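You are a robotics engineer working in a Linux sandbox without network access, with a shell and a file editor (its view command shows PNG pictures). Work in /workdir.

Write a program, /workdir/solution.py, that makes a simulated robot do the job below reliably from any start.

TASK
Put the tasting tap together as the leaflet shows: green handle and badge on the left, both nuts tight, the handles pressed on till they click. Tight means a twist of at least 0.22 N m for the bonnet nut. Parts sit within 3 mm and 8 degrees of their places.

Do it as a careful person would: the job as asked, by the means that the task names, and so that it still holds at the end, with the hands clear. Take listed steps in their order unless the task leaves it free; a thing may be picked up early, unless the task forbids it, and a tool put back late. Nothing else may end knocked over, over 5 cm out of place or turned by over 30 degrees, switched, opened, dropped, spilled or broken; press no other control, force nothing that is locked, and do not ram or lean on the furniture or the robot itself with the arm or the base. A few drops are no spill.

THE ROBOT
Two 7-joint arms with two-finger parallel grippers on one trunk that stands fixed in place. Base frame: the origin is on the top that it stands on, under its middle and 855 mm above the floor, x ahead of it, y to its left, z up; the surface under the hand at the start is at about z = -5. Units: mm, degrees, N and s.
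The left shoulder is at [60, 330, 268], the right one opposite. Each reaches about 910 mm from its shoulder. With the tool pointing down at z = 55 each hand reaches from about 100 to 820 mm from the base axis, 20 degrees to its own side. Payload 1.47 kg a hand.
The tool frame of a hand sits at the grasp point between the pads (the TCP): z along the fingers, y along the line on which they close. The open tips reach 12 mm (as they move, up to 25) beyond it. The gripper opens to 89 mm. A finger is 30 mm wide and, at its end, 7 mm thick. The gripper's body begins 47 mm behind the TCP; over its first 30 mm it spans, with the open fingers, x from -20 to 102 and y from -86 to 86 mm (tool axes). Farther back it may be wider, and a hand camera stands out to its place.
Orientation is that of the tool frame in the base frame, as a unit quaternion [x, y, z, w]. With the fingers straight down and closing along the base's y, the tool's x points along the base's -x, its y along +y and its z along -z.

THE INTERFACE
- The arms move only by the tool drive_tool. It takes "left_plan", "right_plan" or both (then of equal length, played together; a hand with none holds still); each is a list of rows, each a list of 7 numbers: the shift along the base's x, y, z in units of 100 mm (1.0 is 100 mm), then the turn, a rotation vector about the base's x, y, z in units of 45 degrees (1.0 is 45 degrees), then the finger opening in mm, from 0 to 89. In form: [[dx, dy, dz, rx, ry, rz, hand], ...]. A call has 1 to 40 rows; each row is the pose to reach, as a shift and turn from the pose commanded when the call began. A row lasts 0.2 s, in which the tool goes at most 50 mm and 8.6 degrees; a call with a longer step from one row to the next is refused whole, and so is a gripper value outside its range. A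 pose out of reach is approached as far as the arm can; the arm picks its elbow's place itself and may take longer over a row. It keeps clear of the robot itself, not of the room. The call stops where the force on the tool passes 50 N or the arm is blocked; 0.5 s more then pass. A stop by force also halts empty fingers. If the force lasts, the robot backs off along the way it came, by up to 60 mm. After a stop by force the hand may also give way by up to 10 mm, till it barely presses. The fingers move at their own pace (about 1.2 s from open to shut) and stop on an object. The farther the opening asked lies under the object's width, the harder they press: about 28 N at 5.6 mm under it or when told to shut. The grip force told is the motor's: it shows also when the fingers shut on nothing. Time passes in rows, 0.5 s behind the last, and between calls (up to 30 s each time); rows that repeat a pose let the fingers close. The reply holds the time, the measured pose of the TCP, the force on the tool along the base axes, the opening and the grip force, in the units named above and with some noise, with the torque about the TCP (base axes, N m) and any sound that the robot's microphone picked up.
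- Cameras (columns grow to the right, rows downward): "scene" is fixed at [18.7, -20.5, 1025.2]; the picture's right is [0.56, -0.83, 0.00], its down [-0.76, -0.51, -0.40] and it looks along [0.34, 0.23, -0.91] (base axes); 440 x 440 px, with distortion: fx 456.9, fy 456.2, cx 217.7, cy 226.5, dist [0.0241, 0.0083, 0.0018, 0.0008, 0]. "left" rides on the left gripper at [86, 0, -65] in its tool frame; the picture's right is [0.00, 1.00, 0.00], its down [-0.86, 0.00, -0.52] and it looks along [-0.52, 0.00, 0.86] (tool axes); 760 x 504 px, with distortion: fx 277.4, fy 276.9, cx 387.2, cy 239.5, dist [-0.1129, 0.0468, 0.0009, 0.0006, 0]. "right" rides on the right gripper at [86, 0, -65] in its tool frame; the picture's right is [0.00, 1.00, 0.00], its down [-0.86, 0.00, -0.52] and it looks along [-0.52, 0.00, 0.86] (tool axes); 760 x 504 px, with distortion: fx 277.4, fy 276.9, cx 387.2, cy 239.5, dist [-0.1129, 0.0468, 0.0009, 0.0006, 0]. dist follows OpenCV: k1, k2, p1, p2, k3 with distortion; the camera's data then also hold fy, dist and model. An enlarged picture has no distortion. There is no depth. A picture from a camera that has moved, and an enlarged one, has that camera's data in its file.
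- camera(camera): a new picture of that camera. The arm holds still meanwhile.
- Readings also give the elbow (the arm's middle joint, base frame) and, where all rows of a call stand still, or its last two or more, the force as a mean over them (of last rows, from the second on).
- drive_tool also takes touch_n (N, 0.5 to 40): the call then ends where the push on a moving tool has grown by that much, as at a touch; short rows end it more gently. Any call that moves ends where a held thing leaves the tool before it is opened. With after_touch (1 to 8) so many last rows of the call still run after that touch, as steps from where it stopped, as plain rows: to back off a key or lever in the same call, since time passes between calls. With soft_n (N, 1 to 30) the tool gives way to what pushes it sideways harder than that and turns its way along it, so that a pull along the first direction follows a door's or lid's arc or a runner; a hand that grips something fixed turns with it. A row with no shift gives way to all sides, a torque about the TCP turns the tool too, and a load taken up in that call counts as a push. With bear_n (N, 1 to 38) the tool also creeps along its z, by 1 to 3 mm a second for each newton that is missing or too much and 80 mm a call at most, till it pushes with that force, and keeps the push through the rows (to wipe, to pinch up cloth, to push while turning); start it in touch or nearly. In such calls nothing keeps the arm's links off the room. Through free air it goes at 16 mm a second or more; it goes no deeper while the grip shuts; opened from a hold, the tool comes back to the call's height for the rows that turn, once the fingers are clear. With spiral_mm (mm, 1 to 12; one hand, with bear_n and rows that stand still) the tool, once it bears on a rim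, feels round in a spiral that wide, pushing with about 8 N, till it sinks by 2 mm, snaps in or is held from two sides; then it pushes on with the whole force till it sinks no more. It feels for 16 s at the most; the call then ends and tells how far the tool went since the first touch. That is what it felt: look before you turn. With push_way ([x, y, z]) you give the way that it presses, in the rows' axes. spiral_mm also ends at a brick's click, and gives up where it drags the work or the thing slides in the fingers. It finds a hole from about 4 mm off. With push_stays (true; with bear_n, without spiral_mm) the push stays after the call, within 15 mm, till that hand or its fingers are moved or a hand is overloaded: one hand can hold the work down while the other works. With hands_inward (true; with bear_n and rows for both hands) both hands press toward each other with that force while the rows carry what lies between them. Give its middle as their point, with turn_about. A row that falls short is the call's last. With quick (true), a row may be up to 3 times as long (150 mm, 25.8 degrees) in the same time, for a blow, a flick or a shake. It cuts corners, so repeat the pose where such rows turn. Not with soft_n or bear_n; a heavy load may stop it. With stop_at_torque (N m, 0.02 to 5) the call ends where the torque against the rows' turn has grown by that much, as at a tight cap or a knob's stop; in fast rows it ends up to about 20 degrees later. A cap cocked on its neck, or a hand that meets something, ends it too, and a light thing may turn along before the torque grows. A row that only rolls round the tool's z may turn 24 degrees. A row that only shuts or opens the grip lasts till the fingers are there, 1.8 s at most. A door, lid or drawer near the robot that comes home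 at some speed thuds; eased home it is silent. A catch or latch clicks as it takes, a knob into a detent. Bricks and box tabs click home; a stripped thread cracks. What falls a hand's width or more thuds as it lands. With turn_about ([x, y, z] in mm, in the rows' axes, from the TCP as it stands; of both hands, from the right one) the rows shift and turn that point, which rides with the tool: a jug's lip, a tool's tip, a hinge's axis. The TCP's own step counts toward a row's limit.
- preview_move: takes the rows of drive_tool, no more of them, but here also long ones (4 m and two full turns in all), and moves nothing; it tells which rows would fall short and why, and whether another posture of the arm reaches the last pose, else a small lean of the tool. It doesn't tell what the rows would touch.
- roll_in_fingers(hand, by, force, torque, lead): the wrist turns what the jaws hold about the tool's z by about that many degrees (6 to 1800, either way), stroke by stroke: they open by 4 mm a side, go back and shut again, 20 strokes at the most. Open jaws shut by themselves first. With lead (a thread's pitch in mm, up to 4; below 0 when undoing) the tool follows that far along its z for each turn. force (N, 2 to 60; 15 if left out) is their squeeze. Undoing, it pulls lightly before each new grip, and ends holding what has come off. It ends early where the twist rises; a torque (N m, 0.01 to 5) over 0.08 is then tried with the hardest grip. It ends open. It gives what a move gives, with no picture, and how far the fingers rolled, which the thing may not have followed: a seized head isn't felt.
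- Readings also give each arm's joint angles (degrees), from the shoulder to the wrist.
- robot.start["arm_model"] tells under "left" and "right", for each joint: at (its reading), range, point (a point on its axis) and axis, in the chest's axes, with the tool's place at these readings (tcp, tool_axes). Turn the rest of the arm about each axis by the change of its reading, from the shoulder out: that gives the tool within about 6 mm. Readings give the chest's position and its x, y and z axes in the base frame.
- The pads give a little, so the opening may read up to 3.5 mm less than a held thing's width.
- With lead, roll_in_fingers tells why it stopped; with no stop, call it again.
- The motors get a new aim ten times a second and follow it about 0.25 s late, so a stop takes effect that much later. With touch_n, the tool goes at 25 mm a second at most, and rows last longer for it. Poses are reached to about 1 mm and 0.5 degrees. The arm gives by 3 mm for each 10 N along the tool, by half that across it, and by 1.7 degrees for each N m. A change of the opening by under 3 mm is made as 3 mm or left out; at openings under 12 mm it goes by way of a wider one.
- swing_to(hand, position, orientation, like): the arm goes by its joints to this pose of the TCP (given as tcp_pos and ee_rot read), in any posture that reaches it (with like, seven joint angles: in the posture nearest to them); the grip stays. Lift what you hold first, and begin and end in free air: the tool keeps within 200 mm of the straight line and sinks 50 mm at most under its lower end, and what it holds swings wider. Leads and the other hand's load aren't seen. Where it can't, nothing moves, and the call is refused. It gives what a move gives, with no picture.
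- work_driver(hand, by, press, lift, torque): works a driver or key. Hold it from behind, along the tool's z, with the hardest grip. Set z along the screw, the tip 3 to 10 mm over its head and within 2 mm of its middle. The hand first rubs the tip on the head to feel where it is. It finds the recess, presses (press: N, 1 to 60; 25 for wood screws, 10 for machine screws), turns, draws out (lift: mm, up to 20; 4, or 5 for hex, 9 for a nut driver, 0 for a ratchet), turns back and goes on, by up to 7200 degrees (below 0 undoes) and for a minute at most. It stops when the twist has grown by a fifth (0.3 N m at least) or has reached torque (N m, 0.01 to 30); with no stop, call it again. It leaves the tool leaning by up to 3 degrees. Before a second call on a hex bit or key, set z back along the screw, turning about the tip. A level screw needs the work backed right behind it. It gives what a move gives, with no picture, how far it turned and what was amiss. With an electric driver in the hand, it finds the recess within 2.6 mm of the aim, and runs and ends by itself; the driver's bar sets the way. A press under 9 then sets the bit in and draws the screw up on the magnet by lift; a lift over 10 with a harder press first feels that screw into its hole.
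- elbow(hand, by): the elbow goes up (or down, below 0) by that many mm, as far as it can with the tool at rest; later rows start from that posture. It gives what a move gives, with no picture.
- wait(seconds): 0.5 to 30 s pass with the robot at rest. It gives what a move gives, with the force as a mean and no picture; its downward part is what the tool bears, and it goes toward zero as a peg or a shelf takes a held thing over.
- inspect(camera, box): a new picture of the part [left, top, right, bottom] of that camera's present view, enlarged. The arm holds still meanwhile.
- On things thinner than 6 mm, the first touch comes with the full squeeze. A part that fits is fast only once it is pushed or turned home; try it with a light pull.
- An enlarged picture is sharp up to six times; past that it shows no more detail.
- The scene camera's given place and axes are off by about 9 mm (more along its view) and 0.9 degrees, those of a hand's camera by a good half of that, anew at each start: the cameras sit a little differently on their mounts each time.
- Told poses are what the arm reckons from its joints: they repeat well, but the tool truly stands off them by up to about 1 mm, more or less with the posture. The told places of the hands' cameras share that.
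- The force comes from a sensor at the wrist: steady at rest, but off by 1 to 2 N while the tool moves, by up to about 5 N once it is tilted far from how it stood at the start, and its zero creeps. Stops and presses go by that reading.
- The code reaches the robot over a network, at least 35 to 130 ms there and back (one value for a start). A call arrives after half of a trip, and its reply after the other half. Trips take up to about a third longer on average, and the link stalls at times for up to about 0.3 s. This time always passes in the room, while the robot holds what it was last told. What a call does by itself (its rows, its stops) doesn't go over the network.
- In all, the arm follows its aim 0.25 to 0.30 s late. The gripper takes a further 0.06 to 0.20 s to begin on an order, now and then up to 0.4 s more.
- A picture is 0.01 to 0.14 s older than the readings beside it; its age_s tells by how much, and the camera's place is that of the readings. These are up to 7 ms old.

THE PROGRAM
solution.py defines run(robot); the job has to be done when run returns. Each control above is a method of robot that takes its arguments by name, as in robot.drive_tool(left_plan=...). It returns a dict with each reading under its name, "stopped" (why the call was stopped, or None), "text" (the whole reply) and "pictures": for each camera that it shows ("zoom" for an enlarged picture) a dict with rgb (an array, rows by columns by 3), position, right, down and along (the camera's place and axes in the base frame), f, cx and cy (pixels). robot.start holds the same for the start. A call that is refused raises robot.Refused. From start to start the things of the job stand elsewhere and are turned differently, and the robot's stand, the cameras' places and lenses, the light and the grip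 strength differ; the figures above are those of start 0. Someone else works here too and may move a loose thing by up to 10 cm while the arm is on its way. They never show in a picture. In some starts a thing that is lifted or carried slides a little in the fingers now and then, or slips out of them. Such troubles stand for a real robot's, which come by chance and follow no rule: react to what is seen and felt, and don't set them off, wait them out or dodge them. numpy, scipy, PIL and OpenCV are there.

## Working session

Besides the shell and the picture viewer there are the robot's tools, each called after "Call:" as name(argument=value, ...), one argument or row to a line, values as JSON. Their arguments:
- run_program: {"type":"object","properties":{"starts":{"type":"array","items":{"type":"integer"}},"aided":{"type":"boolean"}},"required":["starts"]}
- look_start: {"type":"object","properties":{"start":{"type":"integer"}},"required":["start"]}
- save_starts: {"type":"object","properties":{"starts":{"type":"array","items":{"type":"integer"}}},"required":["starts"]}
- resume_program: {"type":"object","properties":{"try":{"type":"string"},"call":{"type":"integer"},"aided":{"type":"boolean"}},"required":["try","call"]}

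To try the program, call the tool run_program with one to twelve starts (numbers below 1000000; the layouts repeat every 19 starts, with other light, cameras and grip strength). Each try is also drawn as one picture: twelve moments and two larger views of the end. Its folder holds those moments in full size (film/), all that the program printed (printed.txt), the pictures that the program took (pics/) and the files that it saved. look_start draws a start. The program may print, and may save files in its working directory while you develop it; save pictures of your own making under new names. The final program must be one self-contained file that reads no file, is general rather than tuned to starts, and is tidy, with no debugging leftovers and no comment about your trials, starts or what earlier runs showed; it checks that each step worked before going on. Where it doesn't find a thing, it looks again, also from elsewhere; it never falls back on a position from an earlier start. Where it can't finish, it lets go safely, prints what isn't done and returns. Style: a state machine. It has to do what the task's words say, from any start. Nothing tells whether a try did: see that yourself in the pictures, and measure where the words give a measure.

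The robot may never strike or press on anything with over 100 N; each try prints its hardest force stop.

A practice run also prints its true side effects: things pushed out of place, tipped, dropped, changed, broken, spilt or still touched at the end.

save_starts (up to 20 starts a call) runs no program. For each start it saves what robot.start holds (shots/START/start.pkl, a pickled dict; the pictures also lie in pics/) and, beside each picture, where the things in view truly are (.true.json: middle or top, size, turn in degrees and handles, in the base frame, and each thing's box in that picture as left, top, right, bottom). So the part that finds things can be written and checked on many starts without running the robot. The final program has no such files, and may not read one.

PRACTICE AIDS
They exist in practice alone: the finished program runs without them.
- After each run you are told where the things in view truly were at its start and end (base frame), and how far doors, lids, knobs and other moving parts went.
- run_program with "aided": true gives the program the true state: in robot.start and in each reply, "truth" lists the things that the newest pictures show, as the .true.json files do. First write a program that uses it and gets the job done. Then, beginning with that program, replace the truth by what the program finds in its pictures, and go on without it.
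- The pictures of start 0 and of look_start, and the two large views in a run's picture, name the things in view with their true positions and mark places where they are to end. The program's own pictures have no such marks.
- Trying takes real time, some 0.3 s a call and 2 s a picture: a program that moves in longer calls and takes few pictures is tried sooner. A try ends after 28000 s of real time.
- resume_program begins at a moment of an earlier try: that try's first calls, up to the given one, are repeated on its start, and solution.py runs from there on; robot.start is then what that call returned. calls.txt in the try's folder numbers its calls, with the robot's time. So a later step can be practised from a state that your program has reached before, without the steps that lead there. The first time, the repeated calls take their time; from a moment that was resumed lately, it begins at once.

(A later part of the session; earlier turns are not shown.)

```bash
cd /workdir && ls -la . src dev
```

```text
.:
total 56
drwxr-xr-x  8 agent agent 4096 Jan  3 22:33 .
drwxr-xr-x 22 root  root  4096 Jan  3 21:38 ..
drwxr-xr-x  2 agent agent 4096 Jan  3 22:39 dev
-rw-r--r--  1 agent agent  799 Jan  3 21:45 mont.py
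drwxr-xr-x  2 agent agent 4096 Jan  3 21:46 pics
drwxr-xr-x 17 agent agent 4096 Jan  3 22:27 runs
drwxr-xr-x 21 agent agent 4096 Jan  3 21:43 shots
-rw-r--r--  1 agent agent 4607 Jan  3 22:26 solution.py
drwxr-xr-x  2 agent agent 4096 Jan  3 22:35 src
drwxr-xr-x  3 agent agent 4096 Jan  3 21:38 start0
-rw-r--r--  1 agent agent 1269 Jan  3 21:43 tab.py

dev:
total 80
drwxr-xr-x 2 agent agent 4096 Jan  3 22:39 .
drwxr-xr-x 8 agent agent 4096 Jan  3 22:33 ..
-rw-r--r-- 1 agent agent 1004 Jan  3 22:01 aid.py
-rw-r--r-- 1 agent agent 2221 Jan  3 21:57 ba0.py
-rw-r--r-- 1 agent agent 2278 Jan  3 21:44 base0.py
-rw-r--r-- 1 agent agent 3202 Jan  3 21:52 base1.py
-rw-r--r-- 1 agent agent  699 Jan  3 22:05 exp_head.py
-rw-r--r-- 1 agent agent  625 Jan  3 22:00 k2.py
-rw-r--r-- 1 agent agent 1098 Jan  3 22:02 k3.py
-rw-r--r-- 1 agent agent 1195 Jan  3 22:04 k4.py
-rw-r--r-- 1 agent agent 2982 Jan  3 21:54 kin.py
-rw-r--r-- 1 agent agent  900 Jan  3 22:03 kin_only.py
-rw-r--r-- 1 agent agent  248 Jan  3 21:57 m0.npy
-rw-r--r-- 1 agent agent  981 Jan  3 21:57 me1.py
-rw-r--r-- 1 agent agent 3582 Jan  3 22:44 pt.py
-rw-r--r-- 1 agent agent  237 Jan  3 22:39 ptall.sh
-rw-r--r-- 1 agent agent  770 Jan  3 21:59 room.py
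-rw-r--r-- 1 agent agent  219 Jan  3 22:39 sub.py
-rw-r--r-- 1 agent agent 2693 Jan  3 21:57 vis0.py
-rw-r--r-- 1 agent agent 1535 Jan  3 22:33 vt.py

src:
total 60
drwxr-xr-x 2 agent agent  4096 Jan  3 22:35 .
drwxr-xr-x 8 agent agent  4096 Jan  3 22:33 ..
-rw-r--r-- 1 agent agent  5946 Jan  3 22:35 p0_geom.py
-rw-r--r-- 1 agent agent  6626 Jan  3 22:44 p1_kit.py
-rw-r--r-- 1 agent agent  9352 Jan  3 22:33 p2_vision.py
-rw-r--r-- 1 agent agent  8979 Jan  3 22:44 p3_arm.py
-rw-r--r-- 1 agent agent 12212 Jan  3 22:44 p4_plan.py
```

```bash
cd /workdir && cat src/p0_geom.py src/p1_kit.py
```

```text
"""Assembles the tasting tap: drip grid, levers, seal rings, bonnet nuts, badges, handles.

Parts are found by their colour and measured by fitting their outlines to enlarged pictures of the
hand cameras. Grasps and arm postures are chosen with a model of the arms and of the work place.
Poses are 4 x 4 matrices in the base frame; units are mm, degrees and newtons.
"""
from dataclasses import dataclass, field
from enum import Enum, auto
from itertools import product

import cv2
import numpy as np
from scipy.optimize import least_squares
from scipy.spatial.transform import Rotation

# ---------------------------------------------------------------- geometry

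EYE = np.eye(4)
UP = np.array([0.0, 0.0, 1.0])


def twist(v):
    """Pose(s) from a shift and a rotation vector."""
    v = np.asarray(v, float)
    m = np.tile(EYE, v.shape[:-1] + (1, 1))
    turns = Rotation.from_rotvec(v[..., 3:].reshape(-1, 3), degrees=True)
    m[..., :3, :3] = turns.as_matrix().reshape(v.shape[:-1] + (3, 3))
    m[..., :3, 3] = v[..., :3]
    return m


def shift(x=0.0, y=0.0, z=0.0):
    return twist([x, y, z, 0, 0, 0])


def turn(x=0.0, y=0.0, z=0.0):
    return twist([0, 0, 0, x, y, z])


def inv(m):
    return np.linalg.inv(m)


def place(m):
    return m[..., :3, 3]


def apply(m, points):
    return np.asarray(points, float) @ np.swapaxes(m[..., :3, :3], -1, -2) + m[..., None, :3, 3]


def along(m, z):
    """The point at height z on a pose's own axis."""
    return place(m) + z * m[..., :3, 2]


def unit(v):
    return v / np.maximum(np.linalg.norm(v, axis=-1, keepdims=True), 1e-9)


def wrap(degrees):
    return (degrees + 180) % 360 - 180


def heading(v):
    return np.degrees(np.arctan2(v[..., 1], v[..., 0]))


def angle(a, b):
    return np.degrees(np.arccos(np.clip(np.sum(a * b, -1), -1, 1)))


def step_between(a, b):
    """Shift and rotation vector, in the base's axes, that lead from pose a to pose b."""
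    return np.r_[place(b) - place(a), Rotation.from_matrix(b[:3, :3] @ a[:3, :3].T).as_rotvec(degrees=True)]


def stepped(m, step):
    out = turn(*step[3:]) @ m
    out[:3, 3] = place(m) + step[:3]
    return out


def spread(a, b, spacing, least=2):
    """Evenly spaced points from a to b."""
    return np.linspace(a, b, max(least, int(np.linalg.norm(np.subtract(b, a)) / spacing) + 2))


class Lathe:
    """A turned body: its outline as (radius, z) pairs, its sharp rims and the radius of its bore."""

    def __init__(self, outline, rims, bore=0.0, at=EYE):
        self.outline, self.rims, self.bore, self.at = np.array(outline, float), rims, bore, at

    def edges(self, eye):
        """Points on the rims and on the silhouette seen from eye, and the edges' directions there."""
        eye = apply(inv(self.at), [eye])[0]
        points, ways = [], []
        for r, z in self.rims:
            a = np.linspace(0, 2 * np.pi, int(24 + 2 * r), endpoint=False)
            points.append(np.c_[r * np.cos(a), r * np.sin(a), np.full_like(a, z)])
            ways.append(np.c_[-np.sin(a), np.cos(a), 0 * a])
        for (r0, z0), (r1, z1) in zip(self.outline, self.outline[1:]):
            cos = (r0 + (r1 - r0) / (z1 - z0) * (eye[2] - z0)) / max(np.hypot(*eye[:2]), 1e-6)
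            for side in (-1, 1) if abs(cos) < 0.95 else ():
                a = np.arctan2(eye[1], eye[0]) + side * np.arccos(cos)
                ends = np.array([[r * np.cos(a), r * np.sin(a), z] for r, z in ((r0, z0), (r1, z1))])
                points.append(spread(*ends, 2.5, 10 if z1 - z0 > 5 else 4)[1:-1])
                ways.append(np.tile(unit(ends[1] - ends[0]), (len(points[-1]), 1)))
        return apply(self.at, np.concatenate(points)), np.concatenate(ways) @ self.at[:3, :3].T

    def hides(self, points, eye):
        points, eye = apply(inv(self.at), points), apply(inv(self.at), [eye])
        p = points[:, None] + unit(eye - points)[:, None] * np.geomspace(0.4, 90, 30)[:, None]
        r = np.hypot(p[..., 0], p[..., 1])
        outer = np.interp(p[..., 2], self.outline[:, 1], self.outline[:, 0], left=0, right=0)
        return ((r < outer - 0.1) & (r > self.bore - 0.1)).any(1)


class Block:
    """A box between two corners."""

    def __init__(self, low, high):
        self.low, self.high = np.minimum(low, high).astype(float), np.maximum(low, high).astype(float)

    def sides(self):
        corners = list(product(*zip(self.low, self.high)))
        return sorted({(a, b) for a in corners for b in corners if a < b and sum(np.not_equal(a, b)) == 1})

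    def edges(self, eye):
        rows = [spread(a, b, 6, 8)[1:-1] for a, b in self.sides()]
        return np.concatenate(rows), np.concatenate([np.tile(unit(r[1] - r[0]), (len(r), 1)) for r in rows])

    def hides(self, points, eye):
        way = unit(eye - points) + 1e-9
        a, b = (self.low - points) / way, (self.high - points) / way
        return np.maximum(a, b).min(1) > np.maximum(np.minimum(a, b).max(1), 0) + 0.2

    def dots(self, spacing):
        return np.unique(np.concatenate([spread(a, b, spacing) for a, b in self.sides()]), axis=0)


def fingertip(width):
    """How far the finger tips reach beyond the TCP at an opening."""
    return np.sqrt(55 ** 2 - ((width - 18) / 2) ** 2) - 30


def fingers(width):
    """Pads, finger backs and knuckles in the tool frame."""
    tip, y = fingertip(width), width / 2
    knuckle = np.interp(width, [0, 30, 89], [55, 70, 86])
    return [Block((-x, side * y0, z0), (x, side * y1, z1)) for side in (-1, 1) for x, y0, y1, z0, z1 in (
        (15, y, y + 7, tip - 10, tip), (15, y, y + 14, tip - 42, tip - 10),
        (18, y + 6, y + 30, tip - 60, tip - 36), (18, y + 20, knuckle, -85, tip - 55))]


PALM = Block((-20, -53, -165), (26, 53, -47))
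HAND = [PALM, Block((-59, -22, -130), (-20, 22, -86)), Block((76, -15, -106), (114, 15, -66)), Block((26, -8, -140), (80, 8, -98))]
HAND_BALLS = np.array([(0, 0, -10, 60), (0, 0, -75, 90), (0, 0, -135, 65), (90, 0, -90, 35)], float)


# ---------------------------------------------------------------- the kit
# The tower's frame has its origin on the board under the tower, x away from the robot and y to the left.

@dataclass(eq=False)
class Shape:
    """What a thing looks like. Its frame has its foot at the origin and z along its axis."""
    colour: str
    bodies: list
    core: np.ndarray                                # points that show its colour from any side
    balls: np.ndarray                               # (x, y, z, radius), covering it
    rests: list = field(default_factory=list)       # ways it can lie: (tilt, height of its core, headings)

    def __post_init__(self):
        self.balls = np.array(self.balls, float)
        self.middle = self.core[:, 2].mean()
        self.extent = np.concatenate([body.edges(np.array([0.0, 0.0, 1e4]))[0] for body in self.bodies])


def hoops(*circles):
    a = np.arange(8) * np.pi / 4
    return np.concatenate([np.c_[r * np.cos(a), r * np.sin(a), np.full(8, z)] for r, z in circles])


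def rod(a, b, radius):
    centres = spread(a, b, 1.1 * radius)
    return np.c_[centres, np.full(len(centres), radius)]


def moved(pose, balls):
    centres = apply(pose, balls[:, :3])
    return np.concatenate([centres, np.broadcast_to(balls[:, 3:], centres.shape[:-1] + (1,))], -1)


def handle_shape(colour):
    body = Lathe([(8.5, 0), (8.5, 18), (13.3, 72), (12.5, 79), (9, 84)], [(8.5, 0), (8.5, 18), (9, 84)])
    return Shape(colour, [body], hoops((7, 24), (8, 40), (10, 56), (11.5, 72), (8, 82)),
                 [(0, 0, z, r) for z, r in ((5, 9.5), (17, 9.5), (30, 11), (44, 12), (58, 13), (72, 14.5))],
                 [(0, 55, "tower"), (86, 12, "lengthwise")])


def badge_shape(colour):
    face = shift(z=40.5) @ turn(y=90)
    disc = Lathe([(23.5, -4), (23.5, 4)], [(23.3, -4), (23.3, 4)], at=face)
    return Shape(colour, [disc, Block((-2.5, -8, 0), (2.5, 8, 19))], apply(face, hoops((21.5, -2), (19, 2))),
                 np.c_[np.r_[apply(face, hoops((17, 0))), [(0, 0, 40), (0, 0, 8)]], np.full(10, 8)],
                 [(0, 40, "tower"), (90, 4, "any")])


SLATS = np.linspace(-80.5, 80.5, 15)
COLLAR = Shape("brass", [Lathe([(11, 0), (11, 16)], [(11, 16), (8.25, 16)], 8.4)], hoops((9.6, 16), (9.6, 12)), [(0, 0, 7, 13)])
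GRID = Shape("black", [Block((-37, y - 3, 10), (37, y + 3, 10)) for y in SLATS[[0, 1, -2, -1]]] + [Block((-15, -4, 10), (15, 4, 30))],
             np.array(list(product((-32, 0, 32), SLATS, [10]))),
             list(product((-27, -9, 9, 27), np.linspace(-74, 74, 9), [5], [12])) + [(0, 0, 18, 16)], [(0, 10, "crosswise")])
LEVER = Shape("steel", [Lathe([(6.5, 0), (6.5, 30), (4, 32.5), (4, 73), (2.8, 75)], [(6.5, 0), (6.5, 30), (4, 32.5), (2.8, 75)])],
              hoops((5.3, 31), (2, 45), (2, 60), (2, 75)), np.r_[rod((0, 0, 5), (0, 0, 28), 7.5), rod((0, 0, 36), (0, 0, 71), 5)],
              [(0, 53, "tower"), (90, 6.5, "lengthwise")])
RING = Shape("red", [Lathe([(10, 0), (10, 6)], [(10, 0), (10, 6), (5.6, 6)], 5.8)], hoops((8.5, 6), (7, 6), (8.5, 2)),
             [(0, 0, 1, 10.5)], [(0, 11, "tower")])
NUT = Shape("brass", [Lathe([(17.3, 0), (17.3, 20)], [(17.3, 0), (17.3, 20), (4.6, 20), (11.5, 0)], 4.8)], hoops((15, 20), (8, 20), (15, 6)),
            [(0, 0, 8, 19)], [(0, 13, "tower"), (180, 7, "tower"), (90, 17, "any")])
HANDLES = {colour: handle_shape(colour) for colour in ("green", "white")}
BADGES = {colour: badge_shape(colour) for colour in ("green", "white")}

TAPS = {"left": shift(-30, 57.5), "right": shift(-30, -57.5)}
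SLOTS = {"left": shift(58.7, 26.5, 190), "right": shift(58.7, -26.5, 190)}
COLOURS = {"left": "green", "right": "white"}
TRAY = shift(-55.5, 0, 12)
COLLAR_Z, LEVER_Z, RING_Z, NUT_Z, HANDLE_Z = 176, 160, 192, 182, 217
BOARD = (-165, -340), (155, 340)
BASE = (-100, -100), (100, 100)
THREAD_PITCH, NUT_TORQUE = 2.0, 0.32


def grips(holds, leans):
    """Tool poses in a part's frame, each with a cost. A hold is the height on the part at which the pads
    touch, how far that lies from the finger tips and from the pads' middle line, and its cost."""
    return [(shift(z=height) @ turn(x=180) @ turn(y=lean) @ shift(-aside, 0, bite - 24.5), cost + abs(lean) / 25)
            for height, bite, offset, cost in holds for aside in {offset, -offset} for lean in {*leans, *(-a for a in leans)}]


@dataclass(eq=False)
class Handling:
    """How a kind of part is taken and put in."""
    grips: list
    spins: tuple            # turns about the part's axis at which it can be held
    width: float            # between the pads
    squeeze: float          # the opening asked for while it is held
    way_in: list            # places that it passes on its way to the seat, from the seat
    proud: float = 0.0      # how far above its seat it rests till it is fastened
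    enough: float = 2.0     # how far above that it may be let go


ALL_ROUND = tuple(range(0, 360, 15))
TAKE_GRID = Handling(grips([(24, 5, 9, 0), (24, 4, 13, 0.4)], (11, 14, 18)), (0, 180), 8, 0, [(-46, 0, 24), (0, 0, 24)], enough=3)
TAKE_LEVER = Handling(grips([(62, 10, 0, 0)], (0, 15, 30)) + grips([(52, 4, 11, 0)], (45, 55)), ALL_ROUND, 8, 0, [(0, 0, 56)], enough=4)
TAKE_RING = Handling(grips([(3, 4, 0, 0), (3, 2, 0, 0.5), (3, 1.5, 11, 1.5)], (0, 10, 20, 30, 38)), ALL_ROUND, 19, 18, [(0, 0, 60)], enough=12)
TAKE_NUT = Handling(grips([(13, 9, 0, 0), (15, 5, 0, 0.4), (12, 9, 6, 0.6)], (0, 12, 24, 45)), ALL_ROUND, 34.5, 0, [(0, 0, 66)], 6)
TAKE_BADGE = Handling(grips([(50, 13, 0, 0)], (0, 12, 24)), (90, 270), 8, 0, [(0, 0, 36)])
TAKE_HANDLE = Handling(grips([(72, 20, 0, 0)], (0, 12, 24)) + grips([(72, 7, 8, 0), (55, 5, 9, 1.5)], (45, 58, 72))
                       + grips([(z, 8, 0, abs(z - 70) / 20) for z in (81, 72, 62, 50, 38)], (86,)), ALL_ROUND, 26.5, 0, [(0, 0, 36)], 1, 4)


@dataclass(eq=False)
class Step:
    name: str
    shape: Shape
    handling: Handling
    seat: np.ndarray        # where the part ends, in the tower's frame
    tap: str = None


def leaflet():
    steps = [Step("drip grid", GRID, TAKE_GRID, TRAY)]
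    for name, shape, handling, z in (("lever", LEVER, TAKE_LEVER, LEVER_Z), ("seal ring", RING, TAKE_RING, RING_Z),
                                     ("bonnet nut", NUT, TAKE_NUT, NUT_Z)):
        steps += [Step(f"{side} {name}", shape, handling, TAPS[side] @ shift(z=z), side) for side in TAPS]
    steps += [Step(f"{colour} badge", BADGES[colour], TAKE_BADGE, SLOTS[side]) for side, colour in COLOURS.items()]
    return steps + [Step(f"{colour} handle", HANDLES[colour], TAKE_HANDLE, TAPS[side] @ shift(z=HANDLE_Z), side)
                    for side, colour in COLOURS.items()]
```

```bash
cd /workdir && cat src/p2_vision.py src/p3_arm.py
```

```text
# ---------------------------------------------------------------- vision

def ramp(x, low, high):
    return np.clip((x - low) / (high - low), 0, 1)


def tint(rgb, colour):
    """How much each pixel looks like the named colour, from 0 to 1."""
    log = np.log(cv2.GaussianBlur(rgb, (0, 0), 0.8) + 4)
    red, blue = log[..., 0] - log[..., 1], log[..., 2] - log[..., 1]
    board = ramp(blue - red, 0.3, 0.4) * ramp(blue, 0.05, 0.12)
    if colour == "blue":
        return board
    if colour == "red":
        return ramp(red, 0.45, 0.6) * ramp(blue, -0.6, -0.45)
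    if colour == "brass":
        return ramp(blue, -0.55, -0.7) * ramp(red, -0.1, 0.02) * ramp(red, 0.55, 0.45)
    if colour == "wood":
        return ramp(blue, -0.12, -0.2) * ramp(blue, -0.7, -0.55) * ramp(red, 0.06, 0.14) * ramp(red, 0.55, 0.45)
    if colour == "green":
        return ramp(red, -0.25, -0.4) * ramp(blue, -0.1, -0.2)
    grey = ramp(np.hypot(red, blue), 0.3, 0.2)
    lightness = log[..., 1] - np.median(log[..., 1][board > 0.5] if board.mean() > 0.05 else log[..., 1] - 0.6)
    if colour == "white":
        return grey * ramp(lightness, 0.3, 0.6)
    if colour == "black":
        return grey * ramp(lightness, 0.5, 0.25)
    return grey


class View:
    """A picture, the pose of its camera and the hand that took it."""

    def __init__(self, picture, mount=EYE, tool=None, width=0.0):
        self.picture, self.tool, self.width = picture, tool, width
        self.rgb = np.asarray(picture["rgb"], np.float32)
        self.size = np.array(self.rgb.shape[1::-1])
        self.told = EYE.copy()
        self.told[:3] = np.transpose([picture[k] for k in ("right", "down", "along", "position")])
        self.pose = self.told @ mount
        self.eye = place(self.pose)

    def project(self, points):
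        pic = self.picture
        p = (np.asarray(points, float) - self.eye) @ self.pose[:3, :3]
        x, y = (np.clip(p[..., i] / np.maximum(p[..., 2], 1), -3, 3) for i in (0, 1))
        if pic.get("dist") is not None:
            k1, k2, p1, p2 = pic["dist"][:4]
            r = x * x + y * y
            g = 1 + k1 * r + k2 * r * r
            x, y = x * g + 2 * p1 * x * y + p2 * (r + 2 * x * x), y * g + p1 * (r + 2 * y * y) + 2 * p2 * x * y
        return np.stack([pic["cx"] + pic["f"] * x, pic["cy"] + pic.get("fy", pic["f"]) * y], -1)

    def shows(self, points):
        """Which points lie in the picture and not behind the hand."""
        uv = self.project(points)
        seen = ((uv > 2) & (uv < self.size - 3)).all(-1)
        if self.tool is not None:
            points, eye = apply(inv(self.tool), points), apply(inv(self.tool), [self.eye])
            for block in fingers(self.width - 1) + [PALM]:
                seen &= ~block.hides(points, eye)
        return seen

    def sample(self, image, uv):
        uv = uv.astype(np.float32)
        return cv2.remap(image, uv[..., 0], uv[..., 1], cv2.INTER_LINEAR, borderMode=cv2.BORDER_REPLICATE)

    def from_above(self, frame, low, high, z, pitch=1.0):
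        """The picture laid on a level plane of frame: colours, what is seen, and the plane's points."""
        x, y = np.meshgrid(np.arange(low[0], high[0], pitch), np.arange(low[1], high[1], pitch))
        points = apply(frame, np.c_[x.ravel(), y.ravel(), np.full(x.size, z)])
        seen = self.shows(points).reshape(x.shape)
        points = points.reshape(x.shape + (3,))
        return self.sample(self.rgb, self.project(points)), seen, points


@dataclass
class Fit:
    pose: np.ndarray
    edges: float
    colour: float

    @property
    def good(self):
        return self.edges > 0.5 and self.colour > 0.45

    @property
    def score(self):
        return self.edges + 0.5 * self.colour


class Fitter:
    """Fits a shape to a view. The shape may move from a guess by sigma, along and about the axes of pivot."""

    def __init__(self, view, shape, guess, sigma, pivot=None):
        self.view, self.shape, self.sigma = view, shape, np.array(sigma, float)
        self.pivot = shift(*along(guess, shape.middle)) if pivot is None else pivot
        self.rest = inv(self.pivot) @ guess
        self.scale = view.picture["f"] / np.linalg.norm(along(guess, shape.middle) - view.eye)
        self.grain = max(1.2, 0.3 * self.scale)
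        self.small = cv2.resize(view.rgb, None, fx=1 / self.grain, fy=1 / self.grain, interpolation=cv2.INTER_AREA)
        self.tint = tint(self.small, shape.colour)
        self.smooth = np.sqrt(cv2.GaussianBlur(view.rgb, (0, 0), 0.45 * self.grain) + 4)

    def pose(self, x):
        return self.pivot @ twist(x * self.sigma) @ self.rest

    def pixels(self, x, points):
        return self.view.project(apply(self.pose(x), points))

    def outline(self, x):
        """The shape's visible edge points, their pixels, their normals and how x moves them along those."""
        pose = self.pose(x)
        eye = apply(inv(pose), [self.view.eye])[0]
        points, ways = map(np.concatenate, zip(*(body.edges(eye) for body in self.shape.bodies)))
        seen = self.view.shows(apply(pose, points))
        for body in self.shape.bodies:
            seen &= ~body.hides(points, eye)
        points, ways = points[seen], ways[seen]
        uv = self.pixels(x, points)
        normals = unit(self.pixels(x, points + 0.1 * ways) - uv)[:, ::-1] * [1, -1]
        slopes = ((self.pixels(x + 0.01 * np.eye(6), points) - uv) * normals).sum(-1).T / 0.01
        return points, uv, normals, slopes

    def edge_maps(self):
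        """Strength of the picture's edges in eight directions."""
        image = np.sqrt(cv2.GaussianBlur(self.small, (0, 0), 0.6) + 4)
        gx, gy = cv2.Sobel(image, -1, 1, 0), cv2.Sobel(image, -1, 0, 1)
        xx, xy, yy = (gx * gx).sum(2), (gx * gy).sum(2), (gy * gy).sum(2)
        size = np.sqrt(xx + yy) + 1e-6
        ridge = np.maximum(size - 0.8 * cv2.GaussianBlur(size, (0, 0), 2.5), 0)
        strength = ridge ** 2 / (ridge ** 2 + (2 * np.median(size) + 0.3) ** 2)
        return [(strength * ((xx * c * c + 2 * xy * c * s + yy * s * s) / size ** 2) ** 4).astype(np.float32)
                for c, s in ((np.cos(a), np.sin(a)) for a in np.arange(8) * np.pi / 8)]

    def cells(self, x, points):
        uv = np.clip((self.pixels(x, points) + 0.5) / self.grain, 0, np.subtract(self.tint.shape[::-1], 1)).astype(int)
        return uv[..., 1], uv[..., 0]

    def search(self):
        """Coarse to fine random search for the pose whose edges and colour agree best with the picture."""
        rng = np.random.default_rng(0)
        maps, core = self.edge_maps(), self.shape.core
        core = core[self.view.shows(apply(self.pose(np.zeros(6)), core))]
        best, tries = np.zeros(6), rng.normal(size=(3000, 6)) * rng.uniform(0.3, 1.6, (3000, 1))
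        for blur in (5, 3, 2, 1, 1):
            points, _, normals, slopes = self.outline(best)
            if len(points) < 20:
                break
            soft = np.array([cv2.GaussianBlur(cv2.dilate(m, np.ones((blur | 1,) * 2)), (0, 0), 0.7 * blur) for m in maps])
            some = rng.permutation(len(points))[:160]
            directions = np.rint(heading(normals[some]) / 22.5).astype(int) % 8
            score = soft[(directions, *self.cells(tries, points[some]))].mean(1) - 0.004 * (tries ** 2).sum(1)
            score += 0.25 * self.tint[self.cells(tries, core)].sum(1) / max(len(core), 1)
            parents = tries[np.argsort(-score)[:50]]
            best = parents[0]
            stiffness = slopes.T @ slopes / (len(points) * (0.35 * blur * self.grain) ** 2) + 4 * np.eye(6)
            jitter = rng.multivariate_normal(np.zeros(6), inv(stiffness), 1000)
            tries = np.r_[parents, np.repeat(parents, 20, 0) + jitter]
        return best

    def nearest_edges(self, uv, normals, reach):
        """Offsets along the normals to the picture's edges, and how clear these are."""
        t = np.arange(-int(reach) - 2, int(reach) + 3)
        lines = uv[:, None] + normals[:, None] * t[:, None]
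        across = normals[:, None, ::-1] * [1, -1] * self.grain
        profile = sum(self.view.sample(self.smooth, lines + k * across) for k in (-1, 0, 1)) / 3
        slope = np.linalg.norm(profile[:, 2:] - profile[:, :-2], axis=2)
        left, mid, right = slope[:, :-2], slope[:, 1:-1], slope[:, 2:]
        clear = mid ** 2 / (mid ** 2 + 0.12 ** 2) * (mid >= left) * (mid >= right)
        pick = np.arange(len(uv)), (clear * mid ** 0.3 * np.exp(-(t[2:-2] / reach) ** 2)).argmax(1)
        fine = 0.5 * (left - right) / np.minimum(left - 2 * mid + right, -1e-6)
        return t[2:-2][pick[1]] + np.clip(fine[pick], -1, 1), clear[pick]

    def fit(self):
        x = self.search()
        for reach in (3, 2.5, 2, 2, 2, 2):
            points, uv, normals, slopes = self.outline(x)
            if len(points) < 20:
                return Fit(self.pose(x), 0.0, 0.0)
            offsets, clear = self.nearest_edges(uv, normals, reach * self.grain)
            agree = clear / (1 + (offsets / self.grain) ** 4)
            weighted = slopes.T * agree / (0.8 * self.grain) ** 2
            x = x + np.linalg.solve(weighted @ slopes + np.eye(6), weighted @ offsets - x)
        core = self.shape.core[self.view.shows(apply(self.pose(x), self.shape.core))]
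        return Fit(self.pose(x), agree.mean(), self.tint[self.cells(x, core)].sum() / max(len(core), 1))


# ---------------------------------------------------------------- the arms

class Trouble(Exception):
    """A step didn't go as it should."""


class Chain:
    """Kinematics of one arm, for many postures at once."""

    def __init__(self, start, side):
        model = start["arm_model"][side]
        chest = EYE.copy()
        chest[:3] = np.transpose([*start["chest axes"], start["chest position"]])
        self.zero = np.array(model["at"], float)
        self.points = apply(chest, model["point"])
        self.axes = unit(np.array(model["axis"], float)) @ chest[:3, :3].T
        self.tool = chest @ np.r_[np.transpose([*model["tool_axes"], model["tcp"]]), EYE[3:]]
        self.limits = np.array(model["range"], float) + [4, -4]
        self.limits[3] = 45, 174        # neither stretched out nor folded against the shoulder
        self.limits[5, 1] = 135         # the camera keeps off the forearm

    def forward(self, q):
        """Tool poses, and a point on and the direction of each joint's axis."""
        m = np.tile(EYE, (len(q), 1, 1))
        points, axes = [], []
        for point, axis, turned in zip(self.points, self.axes, (q - self.zero).T):
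            points.append(m[:, :3, :3] @ point + place(m))
            axes.append(m[:, :3, :3] @ axis)
            joint = twist(turned[:, None] * np.r_[0, 0, 0, axis])
            joint[:, :3, 3] = point - joint[:, :3, :3] @ point
            m = m @ joint
        return m @ self.tool, np.stack(points, 1), np.stack(axes, 1)

    def follow(self, q, goals, free=np.ones((1, 7)), rounds=3):
        """The least joint motion that takes the tools to goals, as the controller makes it; NaN if there is none."""
        lost = np.isnan(q).any(1)
        q = np.where(lost[:, None], self.zero, q)
        for _ in range(rounds + 1):
            tool, points, axes = self.forward(q)
            turned = Rotation.from_matrix(goals[..., :3, :3] @ np.swapaxes(tool[:, :3, :3], 1, 2)).as_rotvec()
            error = np.c_[place(goals) - place(tool), 200 * turned]
            slopes = np.concatenate([np.cross(axes, place(tool)[:, None] - points), 200 * axes], 2).swapaxes(1, 2) * free[:, None]
            pull = np.linalg.solve(slopes @ slopes.swapaxes(1, 2) + 25 * np.eye(6), error[..., None])
            step = np.degrees(slopes.swapaxes(1, 2) @ pull)[..., 0]
            q = q + step / np.maximum(1, np.abs(step[:, :6]).max(1, keepdims=True) / 25)
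        return np.where((lost | (np.linalg.norm(error, axis=1) > 1))[:, None], np.nan, q)

    def postures(self, goals):
        """For each goal, postures with the elbow at several places and the wrist either way round."""
        seeds = np.array([[0, -20, elbow, 120, 0, 60, 0] for elbow in (0, -20, 20, -42, 42, -65, 65)]
                         + [[0, -20, elbow, 120, wrist, -50, 0] for elbow in (-50, 50) for wrist in (-160, -148, 148, 160)], float)
        q = np.tile(seeds, (len(goals), 1))
        free = np.where(flipped(q)[:, None], [1, 1, 1, 1, 0, 1, 1], [1, 1, 0, 1, 1, 1, 1])
        goals = np.repeat(goals, len(seeds), 0)
        q[:, 0] = self.axes[0, 2] * heading(along(goals, -250) - self.points[0]) - q[:, 2]
        tool, _, axes = self.forward(q)
        have, want = tool[:, :3, 0], goals[:, :3, 0]
        q[:, 6] = np.degrees(np.arctan2((np.cross(have, want) * axes[:, 6]).sum(1), (have * want).sum(1)))
        return wrap(self.follow(q, goals, free, 10)).reshape(-1, len(seeds), 7)

    def slack(self, q):
        """Degrees left to the nearest joint limit."""
        return np.nan_to_num(np.minimum(q - self.limits[:, 0], self.limits[:, 1] - q).min(-1), nan=-1.0)

    def links(self, q):
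        """Balls (x, y, z, radius) that cover the arm, from the shoulder to the flange."""
        tool, points, axes = self.forward(q)
        shoulder, elbow, wrist = points[:, 1], points[:, 3], points[:, 5]
        upper = unit(points[:, 2] - shoulder)
        fore = axes[:, 4] * np.sign((axes[:, 4] * (wrist - elbow)).sum(1, keepdims=True))
        cover = [(shoulder + 95 * axes[:, 1], 52), (shoulder + 95 * axes[:, 1] + 100 * upper, 50), (shoulder, 58),
                 (shoulder + 130 * upper, 55), (shoulder + 220 * upper, 52), (elbow, 58), (elbow + 95 * axes[:, 3], 54),
                 ((elbow + wrist) / 2 - 85 * fore + 65 * axes[:, 3], 54), (wrist - 170 * fore, 58),
                 (wrist - 110 * fore, 52), (wrist - 55 * fore, 52), (wrist, 56), (wrist - 55 * axes[:, 5], 50),
                 (along(tool, -250) - 50 * axes[:, 5], 54), (along(tool, -250), 58), (along(tool, -185), 50)]
        return np.stack([np.c_[centre, np.full(len(q), r)] for centre, r in cover], 1)


def flipped(q):
    return np.abs(q[..., 4]) > 100


class Arm:
    """One arm with its gripper and camera. It keeps track of the commanded pose, which the rows refer to."""

    def __init__(self, robot, side):
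        self.robot, self.side = robot, side
        self.sign = 1 if side == "left" else -1
        self.chain = Chain(robot.start, side)
        self.mount, self.tower = EYE, EYE
        self.sounds = ""
        self.read(robot.start)
        self.camera_on_tool = inv(self.tool) @ View(robot.start["pictures"][side]).told
        self.aim, self.opening = self.tool, min(self.width, 89.0)

    def read(self, reply):
        self.tool = twist([*reply[self.side + "_tcp_pos"], *Rotation.from_quat(reply[self.side + "_ee_rot"]).as_rotvec(degrees=True)])
        self.q = np.array(reply[self.side + "_joint angles"], float)
        self.force = np.array(reply[self.side + "_ft_force"], float)
        self.width = reply[self.side + "_width"]
        self.sounds += str(reply.get("heard", ""))
        return reply["stopped"]

    def drive(self, steps, **options):
        rows = [[*(step[:3] / 100), *(step[3:] / 45), self.opening] for step in np.array(steps, float)]
        return self.read(self.robot.drive_tool(**{self.side + "_plan": np.array(rows).tolist()}, **options))

    def line(self, goal, stride=35.0, touch=None):
        """Goes straight to goal, at most stride mm a row. Returns why it stopped short, if it did."""
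        step = step_between(self.aim, goal)
        count = int(np.clip(np.ceil(max(np.linalg.norm(step[:3]) / stride, np.linalg.norm(step[3:]) / 7)), 1, 40))
        stopped = self.drive(np.linspace(0 * step, step, count + 1)[1:], **({"touch_n": touch} if touch else {}))
        if stopped and touch:
            done = (place(self.tool) - place(self.aim)) @ step[:3] / max(step[:3] @ step[:3], 1e-9)
            self.aim = stepped(self.aim, done * step)
        else:
            self.aim = goal
        if np.linalg.norm(place(self.tool) - place(self.aim)) > 2 and (stopped or np.linalg.norm(self.force) < 6):
            self.aim = self.tool
        return stopped

    def lift(self, height, stride=25.0):
        return self.line(shift(z=height) @ self.aim, stride)

    def swing(self, q):
        goal = self.chain.forward(q[None])[0][0]
        turned = Rotation.from_matrix(goal[:3, :3])
        stopped = self.read(self.robot.swing_to(hand=self.side, position=place(goal).tolist(),
                                                orientation=turned.as_quat().tolist(), like=q.tolist()))
        self.aim = self.tool if stopped else twist([*place(goal), *turned.as_rotvec(degrees=True)])
        return stopped

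    def grip(self, opening):
        """Sets the opening and waits till the fingers stand still."""
        self.opening = opening
        for _ in range(4):
            before = self.width
            self.drive(np.zeros((2, 6)))
            if abs(self.width - opening) < 1 or abs(self.width - before) < 0.4:
                break

    def camera(self):
        return View(self.robot.camera(camera=self.side)["pictures"][self.side], self.mount, self.tool, self.width)

    def lens(self):
        """The camera's present geometry, without taking a picture."""
        view = View(self.robot.start["pictures"][self.side], EYE, self.tool, self.width)
        view.pose = self.tool @ self.camera_on_tool @ self.mount
        view.eye = place(view.pose)
        return view

    def zoom(self, points, margin):
        """An enlarged picture of points and of margin mm round them."""
        lens = self.lens()
        uv = lens.project((np.asarray(points)[:, None] + margin * np.r_[lens.pose[:3, :2].T, -lens.pose[:3, :2].T]).reshape(-1, 3))
        low, high = np.clip(uv.min(0), 0, lens.size), np.clip(uv.max(0), 0, lens.size)
        half = lens.size * np.clip(((high - low) / lens.size).max(), 1 / 6, 0.98) / 2
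        middle = np.clip((low + high) / 2, half, lens.size - half)
        reply = self.robot.inspect(camera=self.side, box=[int(v) for v in (*(middle - half), *(middle + half))])
        return View(reply["pictures"]["zoom"], self.mount, self.tool, self.width)

    def measure(self, shape, guess, sigma, pivot=None):
        view = self.zoom(apply(guess, shape.extent), 2 * max(sigma[:3]) + 3)
        return Fitter(view, shape, guess, sigma, pivot).fit()
```

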